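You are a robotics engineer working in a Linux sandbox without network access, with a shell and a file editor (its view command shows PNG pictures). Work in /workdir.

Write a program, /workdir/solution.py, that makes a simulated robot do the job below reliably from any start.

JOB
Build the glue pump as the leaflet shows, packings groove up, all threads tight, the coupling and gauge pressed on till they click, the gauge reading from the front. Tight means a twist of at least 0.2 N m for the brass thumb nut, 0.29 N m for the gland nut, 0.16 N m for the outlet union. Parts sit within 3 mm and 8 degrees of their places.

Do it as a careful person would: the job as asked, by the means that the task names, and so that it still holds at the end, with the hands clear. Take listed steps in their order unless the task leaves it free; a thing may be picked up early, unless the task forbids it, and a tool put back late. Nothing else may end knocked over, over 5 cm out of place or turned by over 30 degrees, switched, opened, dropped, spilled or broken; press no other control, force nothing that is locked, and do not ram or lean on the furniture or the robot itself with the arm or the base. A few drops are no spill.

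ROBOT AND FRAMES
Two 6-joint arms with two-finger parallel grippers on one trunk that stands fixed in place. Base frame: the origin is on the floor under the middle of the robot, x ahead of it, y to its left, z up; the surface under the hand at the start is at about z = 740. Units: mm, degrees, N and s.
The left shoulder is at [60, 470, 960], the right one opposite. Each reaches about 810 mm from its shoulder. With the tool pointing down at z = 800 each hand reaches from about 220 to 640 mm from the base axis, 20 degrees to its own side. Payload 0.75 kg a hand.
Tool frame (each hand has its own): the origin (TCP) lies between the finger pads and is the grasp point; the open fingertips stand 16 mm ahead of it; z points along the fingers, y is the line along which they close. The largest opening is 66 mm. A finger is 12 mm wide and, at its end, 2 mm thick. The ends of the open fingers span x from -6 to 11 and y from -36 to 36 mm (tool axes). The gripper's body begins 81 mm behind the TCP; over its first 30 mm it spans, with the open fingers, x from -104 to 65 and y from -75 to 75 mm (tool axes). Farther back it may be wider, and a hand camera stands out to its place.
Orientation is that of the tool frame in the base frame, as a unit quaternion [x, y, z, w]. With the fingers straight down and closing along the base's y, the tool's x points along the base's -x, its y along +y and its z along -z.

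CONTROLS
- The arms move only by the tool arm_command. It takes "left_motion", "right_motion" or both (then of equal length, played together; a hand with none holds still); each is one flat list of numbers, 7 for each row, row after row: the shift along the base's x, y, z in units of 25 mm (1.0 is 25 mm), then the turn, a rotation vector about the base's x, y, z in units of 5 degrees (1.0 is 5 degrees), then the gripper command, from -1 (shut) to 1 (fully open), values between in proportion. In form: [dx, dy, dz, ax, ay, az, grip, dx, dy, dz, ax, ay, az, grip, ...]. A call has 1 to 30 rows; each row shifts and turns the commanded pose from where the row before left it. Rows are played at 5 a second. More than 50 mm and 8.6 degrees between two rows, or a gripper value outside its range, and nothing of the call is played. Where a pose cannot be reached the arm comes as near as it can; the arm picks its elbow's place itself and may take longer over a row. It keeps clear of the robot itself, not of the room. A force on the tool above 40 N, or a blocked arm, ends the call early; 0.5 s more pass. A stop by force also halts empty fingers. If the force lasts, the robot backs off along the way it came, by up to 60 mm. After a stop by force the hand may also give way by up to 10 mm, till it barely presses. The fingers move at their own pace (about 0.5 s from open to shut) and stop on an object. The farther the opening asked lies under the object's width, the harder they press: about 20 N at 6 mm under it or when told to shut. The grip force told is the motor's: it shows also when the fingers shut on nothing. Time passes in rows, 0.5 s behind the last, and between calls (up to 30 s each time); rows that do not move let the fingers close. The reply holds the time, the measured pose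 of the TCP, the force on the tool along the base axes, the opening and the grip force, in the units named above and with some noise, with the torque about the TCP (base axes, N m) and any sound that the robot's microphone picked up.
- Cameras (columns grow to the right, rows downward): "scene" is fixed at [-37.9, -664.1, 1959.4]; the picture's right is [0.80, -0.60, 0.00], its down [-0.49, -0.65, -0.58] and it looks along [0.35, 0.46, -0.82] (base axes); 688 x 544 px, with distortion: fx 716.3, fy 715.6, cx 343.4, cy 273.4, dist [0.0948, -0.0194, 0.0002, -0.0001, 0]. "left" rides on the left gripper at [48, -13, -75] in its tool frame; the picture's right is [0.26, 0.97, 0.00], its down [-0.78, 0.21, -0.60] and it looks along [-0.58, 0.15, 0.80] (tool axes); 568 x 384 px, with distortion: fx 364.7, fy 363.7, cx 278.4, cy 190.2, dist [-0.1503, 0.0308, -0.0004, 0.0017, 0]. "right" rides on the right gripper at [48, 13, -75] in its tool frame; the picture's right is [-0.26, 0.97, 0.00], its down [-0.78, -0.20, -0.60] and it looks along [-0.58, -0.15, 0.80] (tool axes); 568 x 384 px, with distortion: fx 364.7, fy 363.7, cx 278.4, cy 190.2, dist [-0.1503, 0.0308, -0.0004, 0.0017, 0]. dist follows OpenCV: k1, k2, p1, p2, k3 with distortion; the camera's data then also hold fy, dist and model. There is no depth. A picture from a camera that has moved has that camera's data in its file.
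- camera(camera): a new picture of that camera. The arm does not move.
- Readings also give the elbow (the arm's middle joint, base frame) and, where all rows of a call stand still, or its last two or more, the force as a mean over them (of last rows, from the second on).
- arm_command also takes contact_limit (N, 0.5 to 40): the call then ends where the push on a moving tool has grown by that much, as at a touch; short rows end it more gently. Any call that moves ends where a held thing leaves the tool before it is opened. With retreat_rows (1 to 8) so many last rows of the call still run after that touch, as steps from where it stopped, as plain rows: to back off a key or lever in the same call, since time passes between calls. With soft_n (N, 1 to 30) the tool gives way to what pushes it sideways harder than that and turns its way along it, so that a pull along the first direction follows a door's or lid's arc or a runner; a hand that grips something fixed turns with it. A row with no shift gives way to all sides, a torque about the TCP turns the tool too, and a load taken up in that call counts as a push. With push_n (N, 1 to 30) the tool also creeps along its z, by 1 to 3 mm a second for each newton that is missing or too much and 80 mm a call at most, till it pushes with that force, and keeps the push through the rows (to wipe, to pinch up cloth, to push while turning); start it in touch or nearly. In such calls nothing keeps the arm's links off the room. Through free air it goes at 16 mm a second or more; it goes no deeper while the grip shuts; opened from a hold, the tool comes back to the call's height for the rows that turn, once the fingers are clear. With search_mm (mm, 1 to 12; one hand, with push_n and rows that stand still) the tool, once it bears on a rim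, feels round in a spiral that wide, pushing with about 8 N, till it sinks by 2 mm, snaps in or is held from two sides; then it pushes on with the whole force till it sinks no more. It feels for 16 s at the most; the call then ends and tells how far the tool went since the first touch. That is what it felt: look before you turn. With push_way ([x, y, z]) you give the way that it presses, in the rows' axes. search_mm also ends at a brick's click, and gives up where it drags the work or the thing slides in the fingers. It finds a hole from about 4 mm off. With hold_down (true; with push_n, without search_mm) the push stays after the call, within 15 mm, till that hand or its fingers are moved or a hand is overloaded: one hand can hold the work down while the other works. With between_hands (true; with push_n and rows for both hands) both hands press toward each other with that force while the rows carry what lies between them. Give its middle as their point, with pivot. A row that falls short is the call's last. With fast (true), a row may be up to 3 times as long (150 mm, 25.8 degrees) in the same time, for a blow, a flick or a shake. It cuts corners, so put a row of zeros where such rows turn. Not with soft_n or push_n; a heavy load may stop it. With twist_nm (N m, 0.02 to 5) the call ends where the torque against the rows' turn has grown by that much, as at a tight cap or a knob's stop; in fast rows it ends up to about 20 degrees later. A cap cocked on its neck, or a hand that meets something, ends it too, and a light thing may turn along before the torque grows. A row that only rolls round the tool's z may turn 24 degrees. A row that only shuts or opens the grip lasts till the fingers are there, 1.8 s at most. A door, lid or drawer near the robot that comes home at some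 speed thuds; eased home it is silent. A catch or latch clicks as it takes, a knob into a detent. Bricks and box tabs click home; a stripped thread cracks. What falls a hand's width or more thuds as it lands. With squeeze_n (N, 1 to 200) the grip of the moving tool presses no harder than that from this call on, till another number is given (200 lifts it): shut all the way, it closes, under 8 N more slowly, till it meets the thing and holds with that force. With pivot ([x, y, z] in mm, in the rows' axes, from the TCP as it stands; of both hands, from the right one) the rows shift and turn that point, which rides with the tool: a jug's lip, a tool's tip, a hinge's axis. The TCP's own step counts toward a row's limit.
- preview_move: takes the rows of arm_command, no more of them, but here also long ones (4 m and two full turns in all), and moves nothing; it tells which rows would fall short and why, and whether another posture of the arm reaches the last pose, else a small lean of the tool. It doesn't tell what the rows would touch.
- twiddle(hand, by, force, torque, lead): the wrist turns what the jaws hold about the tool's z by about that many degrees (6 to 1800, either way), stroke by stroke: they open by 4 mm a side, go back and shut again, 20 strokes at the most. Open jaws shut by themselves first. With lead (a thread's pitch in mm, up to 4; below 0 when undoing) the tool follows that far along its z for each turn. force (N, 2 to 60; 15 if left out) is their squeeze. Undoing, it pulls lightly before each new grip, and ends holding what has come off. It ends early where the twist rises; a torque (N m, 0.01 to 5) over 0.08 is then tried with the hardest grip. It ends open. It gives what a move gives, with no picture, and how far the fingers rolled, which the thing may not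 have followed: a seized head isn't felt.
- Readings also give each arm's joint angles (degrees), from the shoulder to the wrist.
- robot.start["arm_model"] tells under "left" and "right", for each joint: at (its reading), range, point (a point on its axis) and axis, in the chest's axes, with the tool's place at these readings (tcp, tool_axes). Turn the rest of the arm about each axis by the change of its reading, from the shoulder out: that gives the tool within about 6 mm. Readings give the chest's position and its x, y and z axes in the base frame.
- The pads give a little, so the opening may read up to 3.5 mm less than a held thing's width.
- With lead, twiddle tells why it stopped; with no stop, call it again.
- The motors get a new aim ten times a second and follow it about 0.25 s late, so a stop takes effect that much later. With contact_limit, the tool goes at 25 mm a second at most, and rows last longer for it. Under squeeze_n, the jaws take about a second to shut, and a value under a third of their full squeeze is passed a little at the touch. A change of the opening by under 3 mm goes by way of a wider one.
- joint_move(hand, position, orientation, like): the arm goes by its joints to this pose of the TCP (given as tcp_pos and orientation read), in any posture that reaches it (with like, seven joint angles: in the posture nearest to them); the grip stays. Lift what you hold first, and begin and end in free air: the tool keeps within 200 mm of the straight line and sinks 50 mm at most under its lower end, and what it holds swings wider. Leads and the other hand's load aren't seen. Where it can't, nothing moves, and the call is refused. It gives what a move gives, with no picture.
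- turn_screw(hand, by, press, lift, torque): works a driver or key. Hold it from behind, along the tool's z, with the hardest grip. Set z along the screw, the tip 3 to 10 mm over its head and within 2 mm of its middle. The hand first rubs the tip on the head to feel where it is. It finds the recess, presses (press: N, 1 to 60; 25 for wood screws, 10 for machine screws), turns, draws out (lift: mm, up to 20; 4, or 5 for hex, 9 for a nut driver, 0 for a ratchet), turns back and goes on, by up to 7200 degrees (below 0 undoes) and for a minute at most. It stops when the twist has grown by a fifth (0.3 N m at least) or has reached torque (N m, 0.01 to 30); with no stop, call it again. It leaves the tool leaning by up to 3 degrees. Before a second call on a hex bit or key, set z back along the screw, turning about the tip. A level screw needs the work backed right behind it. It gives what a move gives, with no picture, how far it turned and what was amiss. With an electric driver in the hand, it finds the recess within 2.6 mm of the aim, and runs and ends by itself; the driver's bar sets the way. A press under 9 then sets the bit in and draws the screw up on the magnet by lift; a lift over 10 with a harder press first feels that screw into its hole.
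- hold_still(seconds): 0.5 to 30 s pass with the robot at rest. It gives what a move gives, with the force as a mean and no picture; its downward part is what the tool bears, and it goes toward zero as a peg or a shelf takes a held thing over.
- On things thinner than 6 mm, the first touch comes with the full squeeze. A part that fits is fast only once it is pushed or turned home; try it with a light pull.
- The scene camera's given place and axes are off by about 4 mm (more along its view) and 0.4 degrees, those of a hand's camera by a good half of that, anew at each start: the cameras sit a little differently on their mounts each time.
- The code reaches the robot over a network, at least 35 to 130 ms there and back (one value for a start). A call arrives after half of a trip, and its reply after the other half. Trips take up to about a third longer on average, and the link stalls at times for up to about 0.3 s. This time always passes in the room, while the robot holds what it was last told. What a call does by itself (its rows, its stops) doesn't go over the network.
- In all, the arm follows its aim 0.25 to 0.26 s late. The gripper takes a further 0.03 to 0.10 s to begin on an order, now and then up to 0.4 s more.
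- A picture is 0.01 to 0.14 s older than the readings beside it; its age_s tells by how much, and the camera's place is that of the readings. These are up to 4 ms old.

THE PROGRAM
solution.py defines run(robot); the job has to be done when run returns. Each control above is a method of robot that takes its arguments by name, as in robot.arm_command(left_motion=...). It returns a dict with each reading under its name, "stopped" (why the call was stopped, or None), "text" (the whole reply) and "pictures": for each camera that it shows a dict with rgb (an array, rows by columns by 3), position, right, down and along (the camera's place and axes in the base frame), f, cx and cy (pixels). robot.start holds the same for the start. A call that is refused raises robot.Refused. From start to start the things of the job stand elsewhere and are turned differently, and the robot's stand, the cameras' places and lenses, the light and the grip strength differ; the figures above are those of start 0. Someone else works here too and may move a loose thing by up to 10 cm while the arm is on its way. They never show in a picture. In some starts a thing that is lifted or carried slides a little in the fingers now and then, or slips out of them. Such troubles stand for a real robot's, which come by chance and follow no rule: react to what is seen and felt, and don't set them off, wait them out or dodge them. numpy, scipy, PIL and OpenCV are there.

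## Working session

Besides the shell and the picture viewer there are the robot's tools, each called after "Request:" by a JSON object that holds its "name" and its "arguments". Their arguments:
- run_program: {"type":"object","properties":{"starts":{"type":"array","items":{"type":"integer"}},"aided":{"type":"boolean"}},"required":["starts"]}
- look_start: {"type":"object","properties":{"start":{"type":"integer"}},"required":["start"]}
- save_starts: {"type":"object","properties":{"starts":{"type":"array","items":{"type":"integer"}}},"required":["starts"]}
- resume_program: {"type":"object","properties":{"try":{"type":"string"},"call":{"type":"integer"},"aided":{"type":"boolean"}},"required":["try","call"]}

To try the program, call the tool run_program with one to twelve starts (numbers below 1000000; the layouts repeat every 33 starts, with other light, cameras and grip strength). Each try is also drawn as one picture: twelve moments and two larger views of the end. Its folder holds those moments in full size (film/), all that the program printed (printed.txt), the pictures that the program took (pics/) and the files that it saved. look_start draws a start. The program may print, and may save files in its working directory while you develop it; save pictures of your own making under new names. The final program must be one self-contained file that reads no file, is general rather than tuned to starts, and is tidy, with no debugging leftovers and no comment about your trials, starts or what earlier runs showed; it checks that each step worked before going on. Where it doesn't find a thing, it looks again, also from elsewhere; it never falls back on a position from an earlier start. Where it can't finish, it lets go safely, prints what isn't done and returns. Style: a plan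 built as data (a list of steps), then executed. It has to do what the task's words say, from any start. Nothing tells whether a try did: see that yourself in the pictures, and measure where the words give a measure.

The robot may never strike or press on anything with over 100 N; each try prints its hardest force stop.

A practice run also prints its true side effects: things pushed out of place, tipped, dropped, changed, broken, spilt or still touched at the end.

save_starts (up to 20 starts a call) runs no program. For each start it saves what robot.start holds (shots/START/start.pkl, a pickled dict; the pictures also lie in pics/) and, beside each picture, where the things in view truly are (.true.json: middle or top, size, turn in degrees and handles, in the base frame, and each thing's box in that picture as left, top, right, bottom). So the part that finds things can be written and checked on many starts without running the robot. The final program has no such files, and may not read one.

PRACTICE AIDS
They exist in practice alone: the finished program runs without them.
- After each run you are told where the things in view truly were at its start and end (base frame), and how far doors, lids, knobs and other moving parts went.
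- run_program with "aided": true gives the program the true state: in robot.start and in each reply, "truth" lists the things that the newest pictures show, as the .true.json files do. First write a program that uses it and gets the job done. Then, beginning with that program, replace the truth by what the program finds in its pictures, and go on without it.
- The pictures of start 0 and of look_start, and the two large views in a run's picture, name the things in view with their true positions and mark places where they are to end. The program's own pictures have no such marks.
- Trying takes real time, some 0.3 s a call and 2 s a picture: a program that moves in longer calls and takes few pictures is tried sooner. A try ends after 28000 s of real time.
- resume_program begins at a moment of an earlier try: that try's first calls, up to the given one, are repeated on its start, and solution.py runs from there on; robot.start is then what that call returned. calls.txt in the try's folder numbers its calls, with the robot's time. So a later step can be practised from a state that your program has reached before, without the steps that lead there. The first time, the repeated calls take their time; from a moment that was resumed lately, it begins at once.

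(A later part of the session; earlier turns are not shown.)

```bash
cd /workdir; ls; wc -l src/*; cat src/a_arm.py
```

```text
dev
follow.txt
pics
runs
shots
solution.py
src
src_v1
src_v2
src_v3
start0
tmp
      0 src/__pycache__
    380 src/a_arm.py
    201 src/b_shapes.py
    259 src/c_sight.py
    278 src/d_world.py
    461 src/e_hands.py
    387 src/f_job.py
   1966 total
import re

import cv2
import numpy as np
from scipy import ndimage
from scipy.spatial.transform import Rotation

TABLE = 740.0
UP = np.array([0.0, 0.0, 1.0])
DOWN = np.diag([-1.0, 1.0, -1.0])
CIRCLE = np.array([(np.cos(angle), np.sin(angle), 0) for angle in np.arange(12) * np.pi / 6])
JOINTS = [0, 1, 3, 4, 5, 6]
WRIST = 200.0
REACH = 590.0
WIDEST = 66.0
norm = np.linalg.norm


class Trouble(Exception):
    """An attempt did not work."""


class Impasse(Exception):
    """Trying again would not help."""


class Stopped(Trouble):
    """A move ended early."""


def turn(vector):
    """Rotation matrix of a rotation vector in degrees."""
    return cv2.Rodrigues(np.radians(np.asarray(vector, float)))[0]


def spin(degrees):
    return turn([0, 0, degrees])


def turn_between(before, after):
    return Rotation.from_matrix(after @ before.T).as_rotvec(degrees=True)


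def heading(vector):
    return np.degrees(np.arctan2(vector[1], vector[0]))


def wrap(degrees, period=360):
    return (degrees + period / 2) % period - period / 2


def cross(a, b):
    return a[..., [1, 2, 0]] * b[..., [2, 0, 1]] - a[..., [2, 0, 1]] * b[..., [1, 2, 0]]


def hand_axes(bearing, lean=0.0):
    """Fingers down, camera looking toward bearing, fingertips leaning that way."""
    return spin(bearing) @ turn([0, -lean, 0]) @ DOWN


def squared(matrix):
    left, _, right = np.linalg.svd(np.array(matrix, float))
    return left @ right


def camera_axes(picture):
    return squared([picture["right"], picture["down"], picture["along"]]).T


# ------------------------------------------------------------------ the arms

class Arm:
    """Moves one hand to true poses, allowing for joint offsets and joint friction."""

    FRICTION = np.array([0.14, 1.2, 0.33, 0.15, 0.2, 0.3])
    SAG = np.array([0.0, -1.3, -0.45, 0.05, 0.1, 0.0])
    STIFFNESS = np.array([1350.0, 2300.0, 2700.0, 500.0, 750.0, 180.0])

    def __init__(self, robot, name, heard):
        self.robot, self.name, self.heard = robot, name, heard
        self.errors = np.zeros(15)  # joint offsets, camera shift, camera turn, shoulder shift
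        model, chest = robot.start["arm_model"][name], np.array(robot.start["chest position"])
        self.home = np.array(model["at"])[JOINTS]
        self.limits = np.array(model["range"])[JOINTS]
        self.points = np.array(model["point"])[JOINTS] + chest
        self.axes = np.array(model["axis"])[JOINTS]
        self.axes /= norm(self.axes, axis=1)[:, None]
        self.tool = np.array(model["tcp"]) + chest, squared(model["tool_axes"]).T
        self.shoulder, self.side = self.points[1], np.sign(self.points[1, 1])
        self.forearm = np.arange(40, 260, 25)[:, None] * np.sign(self.axes[3] @ (self.points[2] - self.points[4]))
        self.read(robot.start)
        (at, axes, _), picture = self.forward(self.joints), robot.start["pictures"][name]
        self.mount = axes.T @ (picture["position"] - at), axes.T @ camera_axes(picture)
        self.grip = self.opening
        self.sag, self.friction, self.wrist_lead = self.SAG.copy(), self.FRICTION.copy(), self.FRICTION.copy()
        self.doubt = np.array([np.diag([0.1 + 0.15 * f, 0.3 * f]) ** 2 for f in self.FRICTION])
        self.lose_aim()

    def forward(self, joints):
        """Tool position, tool axes and Jacobian (per radian) at these joint angles."""
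        rotation, shift, axes, points = np.eye(3), np.zeros(3), [], []
        for axis, point, angle in zip(self.axes, self.points, joints - self.home):
            axes.append(rotation @ axis)
            points.append(rotation @ point + shift)
            step = turn(axis * angle)
            shift = rotation @ (point - step @ point) + shift
            rotation = rotation @ step
        position, axes = rotation @ self.tool[0] + shift, np.array(axes)
        return position, rotation @ self.tool[1], np.c_[cross(axes, position - points), axes].T

    def inverse(self, position, axes, joints):
        joints = np.array(joints, float)
        for _ in range(40):
            at, turned, jacobian = self.forward(joints)
            miss = np.r_[position - at, np.radians(turn_between(turned, axes))]
            step = np.degrees(np.linalg.lstsq(jacobian, miss, rcond=None)[0])
            joints += step * min(1, 15 / (abs(step).max() + 1e-9))
            if abs(step).max() < 2e-3:
                return joints
        raise Trouble(f"the {self.name} hand does not reach {np.round(position)}")

    def read(self, reply):
        self.reply = reply
        self.read_pose = (np.array(reply[self.name + "_tcp_pos"]),
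                          Rotation.from_quat(reply[self.name + "_orientation"]).as_matrix())
        self.joints = np.array(reply[self.name + "_joint angles"])[JOINTS]
        at, _, jacobian = self.forward(self.joints)
        self.joints += np.degrees(np.linalg.pinv(jacobian[:3]) @ (self.read_pose[0] - at))
        self.opening = reply[self.name + "_opening"]
        self.listen(reply)

    def listen(self, reply):
        for sounds in re.findall(r"heard: (.*)", reply.get("text", "")):
            self.heard += re.findall(r"\w+", sounds)

    def truly(self, joints):
        position, axes, jacobian = self.forward(joints + self.errors[:6])
        return position + self.errors[12:], axes, jacobian

    def pose(self):
        """Where the tool truly is."""
        return self.truly(self.joints)[:2]

    def twist(self):
        """The twist about the upright that withstands a clockwise turn, less the last joint's friction."""
        along = self.pose()[1][:, 2]
        return (self.reply[self.name + "_wrist_torque"] @ along + self.friction[5] * self.STIFFNESS[5] / 1000) / along[2]

    def hull(self, joints, points):
        """These points of the tool, and the underside of the forearm, in the room."""
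        position, axes, jacobian = self.truly(joints)
        under = position - WRIST * axes[:, 2] + self.forearm * jacobian[3:, 3] - 32 * UP
        return np.vstack([position + points @ axes.T] + [under + side * jacobian[3:, 1] for side in (-22, 0, 22)])

    def solve(self, position, axes, near=None):
        """Motor angles that truly put the tool at this pose."""
        if near is None:
            out = position - WRIST * axes[:, 2] - self.shoulder
            roll = wrap(heading(axes[:, 1]) - 90 - heading(out))
            near = np.array([heading(out) * self.axes[0, 2], 20, 90, 0, 65, roll * np.sign(self.axes[5, 2])])
        return self.inverse(position - self.errors[12:], axes, near + self.errors[:6]) - self.errors[:6]

    def play(self, aims, rest=0, **options):
        """Sends motor angles as rows."""
        aims = list(aims) + [aims[-1]] * rest
        for first in range(0, len(aims), 30):
            rows, (at, turned, _) = [], self.forward(self.aim)
            for self.aim in aims[first:first + 30]:
                position, axes, _ = self.forward(self.aim)
                rows += [*(position - at) / 25, *turn_between(turned, axes) / 5, np.clip(self.grip / 33 - 1, -1, 1)]
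                at, turned = position, axes
            try:
                self.read(self.robot.arm_command(**{self.name + "_motion": [float(v) for v in rows]}, **options))
                stopped = self.reply["stopped"] or ("out of reach" in self.reply["text"] and "it fell short")
            except self.robot.Refused as refusal:
                stopped = refusal
            if stopped:
                self.lose_aim()
                raise Stopped(f"the {self.name} arm was stopped: {stopped}")
            if self.is_empty():
                raise Trouble(f"the {self.name} fingers are shut on nothing")

    def is_empty(self):
        return self.grip == 0 and self.opening < 1.2

    def lose_aim(self):
        """After a stop, the commanded pose is only roughly known."""
        self.aim, self.strain, self.way, self.sure = self.joints.copy(), np.zeros(6), np.zeros(6), False

    def regain_aim(self):
        """A move by the joints, to where the arm already is, sets the commanded pose exactly."""
        aim = self.joints + self.lead(self.joints, 0)
        position, axes, _ = self.forward(aim)
        try:
            self.read(self.robot.joint_move(hand=self.name, position=position.tolist(), like=self.reply[self.name + "_joint angles"],
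                                            orientation=Rotation.from_matrix(axes).as_quat().tolist()))
            self.aim, self.way, self.sure = aim, np.zeros(6), True
        except self.robot.Refused:
            self.sure = False

    def shares(self, joints):
        """The shares of the learnt sag and friction that each joint has in this posture."""
        position, axes, _ = self.forward(joints)
        reach = norm((position - WRIST * axes[:, 2] - self.shoulder)[:2])
        return np.array([[1, reach / 470, 1, 1, 1, 1], [1, 0.36 + reach / 800, 1, 1, 1, 1]])

    def lead(self, joints, way):
        """How far the command has to lie from these angles for the joints to move that way."""
        return (self.shares(joints) * [self.sag, way * self.friction]).sum(0)

    def slack_lead(self, share):
        """The present lead, cut back to a share of what it takes to move each joint."""
        return np.clip(self.aim - self.joints, self.lead(self.joints, -share), self.lead(self.joints, share))

    def go(self, path, rest=1, learn=True, **options):
        """Runs along motor angles, leading each joint by its friction."""
        before, last, lead, way, aims = self.joints, self.joints, self.slack_lead(0.7), np.zeros(6), []
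        for joints in path:
            moving = abs(joints - last) > 0.04
            way = np.where(moving, np.sign(joints - last), way)
            last = np.where(moving, joints, last)
            lead = np.where(moving, self.lead(joints, way), lead)
            aims.append(joints + lead)
        self.way, self.strain = way, np.zeros(6)
        self.play(self.split(aims, 3 if options.get("fast") else 1), rest, **options)
        self.doubt += np.diag([0.003, 0.002]) ** 2 * norm(self.joints[1:3] - before[1:3]) ** 2 + np.diag([2e-4, 1e-4])
        if learn and self.sure:
            self.learn_friction(way, self.joints - before)

    def learn_friction(self, way, moved):
        shares, surprises = self.shares(self.joints), self.aim - self.joints - self.lead(self.joints, way)
        for joint in np.flatnonzero(way):
            if abs(moved[joint]) > 0.06 or surprises[joint] * way[joint] > 0:
                sense, doubt = shares[:, joint] * [1, way[joint]], self.doubt[joint]
                gain = doubt @ sense / (sense @ doubt @ sense + 0.13 ** 2)
                self.sag[joint] += gain[0] * np.clip(surprises[joint], -1, 1)
                self.friction[joint] += gain[1] * np.clip(surprises[joint], -1, 1)
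                doubt -= np.outer(gain, sense @ doubt)
        self.friction = np.clip(self.friction, 0.3 * self.FRICTION, 2.5 * self.FRICTION)

    def relax(self):
        """Stops pressing, without moving."""
        self.way, self.strain = np.zeros(6), np.zeros(6)
        self.play(self.split([self.joints + self.slack_lead(0.5)]))

    def split(self, aims, stride=1):
        """Adds rows between aims that lie too far apart for one row."""
        rows, last = [], self.aim
        for aim in aims:
            (at, turned, _), (position, axes, _) = self.forward(last), self.forward(aim)
            count = int(max(norm(position - at) / 46, norm(turn_between(turned, axes)) / 8.2) / stride) + 1
            rows += list(np.linspace(last, aim, count + 1)[1:])
            last = aim
        return rows

    def line(self, position, axes, step=30.0, start=None):
        """Motor angles along a straight line that slows toward its end."""
        path = [self.joints if start is None else start]
        at, turned, _ = self.truly(path[0])
        rotation = turn_between(turned, axes)
        count = int(max(norm(position - at) / step, norm(rotation) / 6)) + 1
        shares = np.linspace(0, 1, count + 1)[1:]
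        if norm(position - at) > 8:
            shares = np.r_[shares[:-1], 1 - 0.3 / count, 1]
        for share in shares:
            path.append(self.solve(at + share * (position - at), turn(share * rotation) @ turned, path[-1]))
        return path[1:]

    def swing(self, position, axes, start=None):
        """Motor angles for a long move at height, around the shoulder."""
        start = self.joints if start is None else start
        at, goal = self.truly(start)[0], self.solve(position, axes)
        count = int(max(norm(position - at) / 38, abs(goal - start).max() / 7)) + 1
        path = []
        for share in np.r_[np.linspace(0, 1, count + 1)[1:-1], 1 - 0.3 / count]:
            joints = start + share * (goal - start)
            point, turned, _ = self.truly(joints)
            point[2] = at[2] + share * (position[2] - at[2])
            path.append(self.solve(self.within_reach(point, turned), turned, joints))
        return path + [goal]

    def within_reach(self, position, axes):
        """The position, drawn toward the shoulder as far as the arm's length asks."""
        out = position - WRIST * axes[:, 2] - self.shoulder
        spare = np.sqrt(max(REACH ** 2 - out[2] ** 2, 0)) / norm(out[:2])
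        return position - np.r_[out[:2], 0] * max(1 - spare, 0)

    def rates(self, point):
        """Where a point of the tool is, and how it moves for each degree of each joint."""
        position, axes, jacobian = self.truly(self.joints)
        return position + axes @ point, np.radians(jacobian[:3] + cross(jacobian[3:].T, axes @ point).T)

    def above(self, point, goal, height):
        """From where the shoulder alone would lower a point of the tool by that height onto goal."""
        rates = self.rates(point)[1][:, 1]
        return goal + rates * height / rates[2]

    def trim(self, point, goal, tolerance, arc=False):
        """Brings a point of the tool over goal, or onto the shoulder's arc through it.

        The joints stick and slip, so the wrist takes a run-up and tries till it comes to rest well.
        """
        for _ in range(8):
            at, rates = self.rates(point)
            miss = (self.above(point, goal, arc * (at - goal)[2]) - at)[:2]
            step = np.linalg.solve(rates[:2, 3:5], miss)
            off = abs(step) * norm(rates[:2, 3:5], axis=0) > tolerance
            if not off.any():
                break
            if norm(miss) > 5:
                position, axes = self.pose()
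                self.go(self.line(position + [*miss, 0], axes))
                continue
            way, target = np.r_[0, 0, 0, -1.0 * off, 0], self.joints + np.r_[0, 0, 0, step, 0]
            aim = np.where(way, target + self.lead(target, 0) + way * self.wrist_lead, self.aim)
            self.play([aim - way * share for share in (1.7, 1.7, 0.8, 0.2, 0)])
            self.way = np.where(way, way, self.way)
            self.wrist_lead += 0.5 * way * np.clip(target - self.joints, -0.5, 0.5)
        note("trim", tries=_, miss=miss)

    def nudge(self, step, rows):
        """A short move, in which joints that go on their way keep the lead that they were seen to need."""
        way = np.sign(step) * (abs(step) > 0.05)
        first = self.joints + np.where((way == 0) | (way == self.way), self.aim - self.joints, self.lead(self.joints, way))
        self.way = np.where(way, way, self.way)
        self.play(self.split(np.linspace(first, first + step * abs(way), rows + 1)[1:]), 1)

    def descend(self, point, goal):
        """Lowers a point of the tool onto goal with shoulder and wrist, or till it rests on something."""
        owed = 0.0
        for _ in range(5):
            at, rates = self.rates(point)
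            drop = at[2] - goal[2]
            short = min(drop / 2, 0.08 * drop * (drop > 5) + 4 * (self.way[1] * rates[2, 1] >= 0))
            if drop < 0.6 or owed > 9:
                break
            step = np.zeros(6)
            step[[1, 3, 4]] = np.linalg.solve(rates[:, [1, 3, 4]], goal + short * UP - at)
            self.nudge(step, int(drop / 5) + 2)
            owed += self.rates(point)[0][2] - goal[2] - short
        note("descend", tries=_, owed=owed, miss=self.rates(point)[0] - goal)
        if owed > 9:
            self.relax()

    def sink(self, depth, point):
        """Lowers a point of the tool with the shoulder alone, so that the wrist holds still if it meets something."""
        self.nudge(np.eye(6)[1] * -depth / self.rates(point)[1][2, 1], int(depth / 2.5) + 1)

    def correction(self, point, goal, most):
        """The turns of the wrist, so many degrees at the most, that bring a point of the tool over goal."""
        at, rates = self.rates(point)
        return np.clip(np.linalg.solve(rates[:2, 3:5], (goal - at)[:2]), -most, most)

    def wiggle(self, point, goal, width, roll=0.0):
        """Lets a point of the tool circle round goal and roll to and fro, widening and narrowing again; both in degrees."""
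        centre = self.aim.copy()
        centre[3:] = (self.joints + self.strain + self.sag)[3:] + [*self.correction(point, goal, 1), 0]
        shares = np.r_[np.linspace(0.35, 1, 15), np.linspace(0.9, 0, 9)]
        angles = np.arange(len(shares)) * np.pi / 3.5
        sway = shares * [width * np.cos(angles), width * np.sin(angles), roll * np.sin(0.6 * angles)]
        self.way[3:] = 0
        self.play(centre + sway.T @ np.eye(6)[3:])

    def push(self, point, goal, force):
        """Presses straight down with that force, while the wrist keeps a point of the tool over goal."""
        strain = self.forward(self.joints)[2][2] * -force / self.STIFFNESS
        aim = self.aim + strain - self.strain
        aim[1:3] = (self.joints + strain + self.lead(self.joints, np.eye(6)[1] * np.sign(strain)))[1:3]
        aim[3:5] += 0.8 * self.correction(point, goal, 0.4)
        self.strain = strain
        self.play(self.split(np.linspace(self.aim, aim, 3)[1:]), 1)

    def lift(self, height, step=30.0, **options):
        position, axes = self.pose()
        self.go(self.line(position + height * UP, axes, step), **options)

    def set_grip(self, opening, **options):
        self.grip = min(opening, WIDEST)
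        self.doubt[1:3, 0, 0] += 0.03
        self.play([self.aim], **options)wc: src/__pycache__: Is a directory
```

```bash
cd /workdir; cat src/f_job.py
```

```text
from e_hands import *


# ------------------------------------------------------------------ the job

# at: the part's place in the foot's frame. entries: the heights of its underside at which it starts onto something.
# release: the height at which the fingers leave it. thread: its turns, and the twist that counts as tight.
Step = namedtuple("Step", "kind at entries release put_on fasten thread", defaults=[None, None])

PLAN = [
    Step(SEAT, (0, 0, 20), [26], 20, "seat"),
    Step(LARGE_BALL, (0, 0, 30.5), [36], 32, "lay"),
    Step(CAGE, (0, 0, 28), [49, 36], 28, "seat"),
    Step(CYLINDER, (0, 0, 20), [62], 20, "seat"),
    Step(GASKET, (0, 0, 82), [96], 92.5, "hook"),
    Step(PISTON, (0, 0, 61.5), [96], 61.5, "seat"),
    Step(CASTING, (0, 0, 90), [162, 115], 90, "seat"),
    *[Step(NUT, (x, y, 107.3), [121], 114.5, "slide", "tighten", (6, 0.2)) for x, y, _ in CORNERS],
    Step(RING, (0, 0, 107), [162], 138, "slide"),
    Step(BLUE, (0, 0, 115), [162], 138, "slide"),
    Step(WHITE, (0, 0, 123), [162], 138, "slide"),
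    Step(BLUE, (0, 0, 131), [162], 138, "slide"),
    Step(GLAND, (0, 0, 123), [162], 129, "slide", "tighten", (4, 0.29)),
    Step(COUPLING, (0, 0, 151.5), [162], 155, "slide", "press"),
    Step(SMALL_BALL, (*BOSS_AT[:2], 30), [34], 32.5, "lay"),
    Step(UNION, (*BOSS_AT[:2], 20.5), [44, 34], 25, "slide", "tighten", (3, 0.16)),
    Step(GAUGE, (*NIPPLE_AT[:2], 26), [38], 30, "slide", "press"),
]
SUNKEN = RING, BLUE, WHITE
ATTEMPTS = 9

# The bearings of the hand at the start and the end of a stroke round a part.
Stroke = namedtuple("Stroke", "arm lean first last")


class Job(Hands):
    """Builds the pump, step by step."""

    # placed: the present step's part, once it is on the pump. lost_at: where it got away. turned: how far it is screwed on.
    placed, lost_at, turned = None, None, 0.0

    def place_of(self, step, height):
        return Body(step.kind, self.world.pump.point(*step.at[:2], height), self.world.pump.axes)

    def level(self, point):
        """How far a point lies above the underside of the pump's foot, as that was last seen."""
        return point[2] - self.world.pump.base[2]

    def height(self):
        """The level of the held part's underside."""
        return self.level(self.active.rates(self.load.held.base)[0])

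    def see_pump(self, view, part, near):
        """Learns from the picture where the pump stands, going most by what is near a point; tells how well it was seen."""
        pump = self.world.pump
        whole = view.fit(Body(pump.kind, [*pump.base[:2], TABLE], pump.axes), [part], 7, (3, 3, 2.5, 0.01, 0.01, 1.5))
        seen = view.fit(whole, [part], 0, (1, 1, 0.3, 0.01, 0.01, 0.3), near=near)
        note("pump", view, seen, part, whole=whole.support, local=seen.base - whole.base, moved=seen.base - pump.base, yaw=wrap(seen.heading() - pump.heading()))
        if max(whole.support, seen.support) > 0.28 - 0.01 * self.failures:
            pump.base, pump.axes = seen.base, spin(seen.heading())
            return True
        return False

    def carry_out(self, step):
        goal, pump = self.place_of(step, step.release), self.world.pump
        self.mirages.clear()
        for self.failures in range(ATTEMPTS):
            try:
                if self.failures:
                    self.recover(step, goal)
                if not self.placed:
                    self.put_on(step, goal)
                if step.fasten:
                    getattr(self, step.fasten)(step)
                self.inspect(step)
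                break
            except Trouble as trouble:
                print(f"{step.kind.name}: {trouble}")
                note("TROUBLE", why=trouble)
        else:
            raise Impasse(f"{ATTEMPTS} attempts at the {step.kind.name} failed")
        self.world.parts.remove(self.placed)
        pump.kind, self.placed = pump_of([*pump.kind.pieces, (step.kind, step.at)]), None

    def recover(self, step, goal):
        """Frees the hand. A part that is rightly held for its place stays in it, but is gripped anew now and then."""
        if self.load and self.active.is_empty():
            at = self.active.rates(self.load.held.base)[0]
            if norm((at - goal.base)[:2]) < 8 and self.height() < step.entries[0] + 10 * (step.kind not in SUNKEN):
                self.leave_on_pump(step)
            else:
                self.lost_at = at
        self.back_off()
        if self.load and not (self.load.move.where is goal and self.load.move.grip.holds(self.active.opening) and self.failures % 3):
            self.put_aside()

    # ---------------------------------------------------------- putting a part on

    def put_on(self, step, goal):
        if not self.load:
            parts, lost = [part for part in self.world.parts if part.kind is step.kind], self.lost_at is not None
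            if lost or not parts:
                parts, self.lost_at = [self.search_for(step.kind, self.lost_at if lost else goal.base, FALLEN * lost)], None
            self.fetch(min(parts, key=lambda part: norm(part.base - goal.base)), goal, step.entries[0] + 30 - step.release)
        self.heard.clear()
        getattr(self, step.put_on)(step, self.aim(step))
        self.leave_on_pump(step)
        self.let_go()

    def leave_on_pump(self, step):
        self.placed, self.turned = self.place_of(step, step.release if step.fasten else step.at[2]), 0.0
        self.world.parts.append(self.placed)

    def aim(self, step):
        """Shows the held part and its place to the camera together; tells the axes that hold it upright."""
        pump, axes, held = self.world.pump, self.load.move.put, self.load.held
        entry, level = self.place_of(step, step.entries[0]).base, spin(heading(axes[:, 1]) - 90)
        near, position = (entry, max(32, step.kind.radius + 16)), entry - axes @ held.base
        poses = [(position + level @ [x, y, z], axes, 1 - norm([x, y, z - 26]) / 200)
                 for x in (-50, -32, -16, -4, 8, 22) for y in range(-40, 41, 10) for z in (15, 26, 50)]

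        def worth(view, others):
            points = view.edges(pump, others, 8, near)[0]
            return 8 * np.sqrt(np.exp(-2 * (norm(points - entry, axis=1) / near[1]) ** 2).sum())

        view = self.look_from(self.active, poses, pump, worth, position + 12 * UP)
        if not self.see_pump(view, self.see_held(view), near):
            raise Trouble("its place is not to be seen")
        axes = turn(np.degrees(cross(axes @ held.axes[:, 2], UP))) @ axes
        return spin(wrap(pump.heading() - heading(axes @ held.axes[:, 0]), step.kind.period)) @ axes if step.kind.period else axes

    def lay(self, step, axes):
        """Lowers a ball into its hollow."""
        arm, point, end = self.active, self.load.held.base, self.place_of(step, step.release).base
        arm.go(arm.line(end + 12 * UP - axes @ point, axes, 15))
        arm.trim(point, end, 0.6)
        arm.descend(point, end)
        note("laid", **lab_where(self, end))
        if self.height() > step.release + 5:
            raise Trouble("it did not come down into its hollow")

    def sink_onto(self, entry, axes, hover=4):
        """Lines the held part up just over entry, and lets it sink a little past that."""
        arm, point, level = self.active, self.load.held.base, self.level(entry)
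        if self.height() > level + 14 or norm((arm.rates(point)[0] - entry)[:2]) > 5:
            arm.go(arm.line(entry + (hover + 7) * UP - axes @ point, axes, 15))
        if self.height() > level + 1:
            arm.descend(point, arm.above(point, entry, hover))
            arm.trim(point, entry, 0.4, arc=True)
        note("hover", **lab_where(self, entry))
        arm.sink(max(self.height() - level + 6, 1), point)
        note("sunk", **lab_where(self, entry))

    def jiggle(self, goal, level, widths):
        """Presses the held part lightly down and lets it circle round goal, till it has sunk to that level."""
        arm, point, kind = self.active, self.load.held.base, self.load.held.kind
        for width in widths:
            if self.height() > level:
                arm.push(point, goal, 2 if kind in SUNKEN else 3)
                arm.wiggle(point, goal, width, 3.0 * (kind is CASTING))
                note("wiggled", **lab_where(self, goal))
        return self.height() <= level

    def slide(self, step, axes):
        """Slides the held part on, down to where the fingers leave it."""
        arm, point, end = self.active, self.load.held.base, self.place_of(step, step.release).base
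        for level in step.entries:
            entry = self.place_of(step, level).base
            self.sink_onto(entry, axes)
            if not self.jiggle(entry, max(level - 3.5, step.at[2] + 3.2), (1.1, 1.6, 1.6)):
                raise Trouble("it did not go on")
        if self.height() > step.release + 2:
            arm.go(arm.line(end - axes @ point, axes, 5), learn=False)
            note("down", **lab_where(self, end))
        if step.fasten and self.height() > step.release + 3:
            self.settle(end)
        if step.put_on == "slide" and self.height() > step.release + (12 if step.kind in SUNKEN else 5 + self.failures):
            raise Trouble("it stuck on its way down")

    def settle(self, end):
        """Pushes the held part lightly down, and jiggles it if it is still high; tells how high it then was."""
        self.active.push(self.load.held.base, end, 4)
        note("push", **lab_where(self, end))
        self.jiggle(end, self.level(end) + 2, [1.1])
        height = self.height()
        self.active.relax()
        return height

    def seat(self, step, axes):
        """Slides the held part on till it stands firmly."""
        self.slide(step, axes)
        if self.settle(self.place_of(step, step.release).base) > step.release + 3 + 1.5 * self.failures:
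            raise Trouble("it did not go right down")

    def hook(self, step, axes):
        """Hooks the far side of a ring over a rim, and then draws the held side over it."""
        rim, out = self.place_of(step, step.entries[0]).base, axes[:, 1]
        self.sink_onto(rim + 2 * out, turn(cross(UP, out) * 7) @ axes, 6)
        self.jiggle(rim - 1.5 * out, self.level(rim) - 8, [0.9])
        self.jiggle(rim - 1.5 * out, self.level(rim) - 4, [1.3, 1.3])
        if self.height() > self.level(rim) - 2 + self.failures:
            raise Trouble("it did not go over the rim")
        self.active.relax()

    # ---------------------------------------------------------- checking it

    def find_on_pump(self, step, arm, axes):
        """The part that was left on the pump, as a close picture shows it."""
        part, pump, sunken = self.placed, self.world.pump, step.kind in SUNKEN
        level = self.level(part.base)
        for swerve in 0, 70, -70:
            view = self.look_at(arm, self.place_of(step, step.release) if sunken else part, spin(swerve) @ axes)
            self.see_pump(view, part, (part.mark(), 75))
            part.base = self.place_of(step, level).base
            levels = np.arange(step.release - 3 if sunken else step.at[2], step.release + 14, 3)
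            fits = [view.fit(self.place_of(step, height), [pump], doubt=(0.7, 0.7, 3, 3, 3, 2)) for height in levels]
            seen = max(fits, key=lambda fit: fit.support + 0.1 * (abs(fit.base[2] - part.base[2]) < 3))
            if step.kind is GAUGE:
                self.world.find_heading(seen, [view])
            note("inspect", view, seen, pump, d=seen.base - self.place_of(step, step.at[2]).base, tilt=seen.tilt(), all=lab_fits(fits, step), truth=lab_truth(self.robot, seen))
            if sunken:
                return seen if seen.support > 0.62 and view.has_colour(seen) else self.place_of(step, step.at[2])
            if seen.support > (0.48 if step.kind.ball else 0.34 - 0.01 * self.failures):
                return seen
        self.world.parts.remove(part)
        self.placed, self.lost_at = None, part.base
        raise Trouble("it is not in its place")

    def inspect(self, step):
        seen = self.find_on_pump(step, self.active, self.active.pose()[1])
        if self.level(seen.base) - step.at[2] > (11 if step.kind is GASKET else 3.5) + self.failures / 2:
            self.placed.base = seen.base
            if not step.fasten:
                self.placed = None
            raise Trouble("it sits too high")
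        if step.kind is GAUGE and abs(wrap(seen.heading() - self.world.pump.heading())) > 4 + self.failures / 2:
            raise Trouble("it does not read from the front")

    # ---------------------------------------------------------- making it fast

    def plan_strokes(self):
        """The widest stroke that a hand, as upright as may be, can make round the part on the pump."""
        grip, choices = self.turning_grip(3), []
        for lean in LEANS:
            if choices and min(choice[0] for choice in choices) < lean ** 2 / 40 + 20:
                break
            for arm in self.arms:
                costs = self.awkwardness(arm, lean, self.placed, grip, self.bodies(), BEARINGS, 25) + 8 * (arm is not self.active)
                choices += [(np.roll(costs, -index)[:count + 1].max() + 300 / count + lean ** 2 / 40, Stroke(arm, lean, last + STRIDE * count, last))
                            for index, last in enumerate(BEARINGS) for count in range(3, 19)]
        cost, stroke = min(choices, key=lambda choice: choice[0])
        note("strokes", cost=cost, arm=stroke.arm.name, lean=stroke.lean, first=stroke.first, last=stroke.last)
        return stroke

    def turning_grip(self, x):
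        grip = GRIPS[self.placed.kind]
        return Grip(grip.width, grip.height - 0.5, 10, x=x)

    def take_hold(self, step, stroke, grip, ahead=0.0):
        """Looks at the part on the pump and brings the open fingers round it, near the middle of the stroke."""
        middle, part = (stroke.first + stroke.last) / 2, self.placed
        seen = self.find_on_pump(step, stroke.arm, hand_axes(middle, stroke.lean))
        part.base[:2], part.axes = seen.base[:2], spin(seen.heading())
        self.reach_round(stroke.arm, part, grip, hand_axes(middle + ahead, stroke.lean))
        return seen

    @staticmethod
    def bearing(stroke):
        middle = (stroke.first + stroke.last) / 2
        return middle + wrap(heading(stroke.arm.pose()[1][:, 1]) - 90 - middle)

    def circle(self, stroke, grip, end, stride):
        """Motor angles that take the hand round the part's axis to that bearing."""
        path, start = [stroke.arm.joints], self.bearing(stroke)
        for bearing in np.linspace(start, end, int(abs(end - start) / stride) + 2):
            axes = hand_axes(bearing, stroke.lean)
            path.append(stroke.arm.solve(grip.tool_at(self.placed, axes), axes, path[-1]))
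        return np.array(path[1:])

    def centre(self, arm):
        """Shut fingers tell where the part's axis lies between them."""
        position, axes = arm.pose()
        self.placed.base[:2] += axes[:2, 1] * ((position + TIPS * axes[:, 2] - self.placed.base)[:2] @ axes[:2, 1])

    @staticmethod
    def resists(arm, path, twist):
        """Runs along the path; tells whether that twist ended the move."""
        try:
            arm.go(path, learn=False, twist_nm=twist)
        except Stopped as stop:
            if "torque" not in str(stop):
                raise
            return True
        return False

    def tighten(self, step):
        """Screws the part down, and on till it withstands more than the twist that is asked for."""
        stroke, tight = self.plan_strokes(), step.thread[1]
        for misses in range(4):
            self.run_down(step, stroke, max(0.6 * tight, 0.1) + 0.025 * misses)
            if self.prove(step, stroke) > tight * (1.12 - 0.04 * min(misses + self.failures, 3)):
                return
        raise Trouble("it did not come tight")

    def run_down(self, step, stroke, twist):
        """Turns the part stroke by stroke, till the twist rises."""
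        arm, part, grip, whole = stroke.arm, self.placed, self.turning_grip(2.5), 360 * step.thread[0]
        descent = (step.release - step.at[2]) / whole
        seen = self.take_hold(step, stroke, grip)
        self.turned = min(self.turned, whole, max((step.release + 2.5 - self.level(seen.base)) / descent, 0))
        while True:
            self.close_on(arm, part, grip)
            self.centre(arm)
            start, stopped = self.bearing(stroke), False
            if self.turned + start - stroke.last < whole - 30:
                arm.go(self.circle(stroke, grip, stroke.last, 14)[1:], learn=False, fast=True)
            else:
                stopped = self.resists(arm, self.circle(stroke, grip, stroke.last, 7)[1:], twist)
            self.centre(arm)
            self.turned += start - self.bearing(stroke)
            part.base[2] = self.place_of(step, max(step.release - descent * self.turned, step.at[2])).base[2]
            note("stroke", turned=self.turned, stopped=stopped, op=arm.opening, d=arm.pose()[0] - grip.tool_at(part, arm.pose()[1]), c=part.base - seen.base, tw=arm.reply[arm.name + "_wrist_torque"][2])
            if stopped or self.turned > whole + 720:
                return self.open_off(arm, part, grip)
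            arm.set_grip(grip.open)
            arm.go(self.circle(stroke, grip, stroke.first, 22)[1:], fast=True)

    def prove(self, step, stroke):
        """Turns the part on in short steps, in the best grip, for as long as the twist grows; tells how much it withstood."""
        arm, part, grip, enough = stroke.arm, self.placed, self.turning_grip(4), 1.5 * step.thread[1]
        self.take_hold(step, stroke, grip, 15)
        start, twists = self.bearing(stroke), [0.05]
        while True:
            self.close_on(arm, part, grip)
            self.centre(arm)
            before = max(twists)
            for joints in self.circle(stroke, grip, start - 30, 4)[1:]:
                arm.go([joints], learn=False)
                twists.append(arm.twist())
                if twists[-1] > enough:
                    break
            note("prove", rolled=start - self.bearing(stroke), op=arm.opening, fr=arm.friction[5], tw=np.round(twists[-8:], 2).tolist())
            arm.relax()
            if not before + 0.015 < max(twists) <= enough:
                self.open_off(arm, part, grip)
                return max(twists)
            arm.set_grip(grip.open)
            arm.go(self.circle(stroke, grip, start, 8)[1:], learn=False)

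    def clicked(self):
        return [word for word in self.heard if word in ("snap", "pop")][-1:] == ["snap"]

    def press(self, step):
        """Turns the part to its heading and presses it on, harder and harder, till it is heard to click."""
        if self.clicked() and not self.failures:
            return
        stroke, part, grip = self.plan_strokes(), self.placed, self.turning_grip(4)
        arm, seen = stroke.arm, self.take_hold(step, stroke, grip)
        self.close_on(arm, part, grip)
        askew = wrap(seen.heading() - self.world.pump.heading()) if step.kind.period else 0
        if abs(askew) > 2:
            arm.go(self.circle(stroke, grip, np.clip(self.bearing(stroke) - askew, stroke.last, stroke.first), 3)[1:], learn=False)
        position, axes = arm.pose()
        point = (part.base - position) @ axes * [1, 0, 1]
        for force in [-3] * bool(self.failures) + [4, 7, 10, 14, 18, 23]:
            if not self.clicked():
                arm.push(point, position + axes @ point, force)
                note("press", force=force, d=arm.rates(point)[0] - part.base, heard=list(self.heard))
        arm.relax()
        self.open_off(arm, part, grip)
        if not self.clicked():
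            raise Trouble("no click was heard")
        part.base = self.place_of(step, step.at[2]).base


def run(robot):
    job, left = Job(robot), list(PLAN)
    try:
        job.survey()
        while left:
            job.carry_out(left[0])
            del left[0]
            note("DONE", state=job)
        print("The pump is built.")
    except (Trouble, Impasse) as reason:
        print(f"Stopping: {reason}. Not done: " + ", ".join(step.kind.name for step in left))
    job.withdraw()
```

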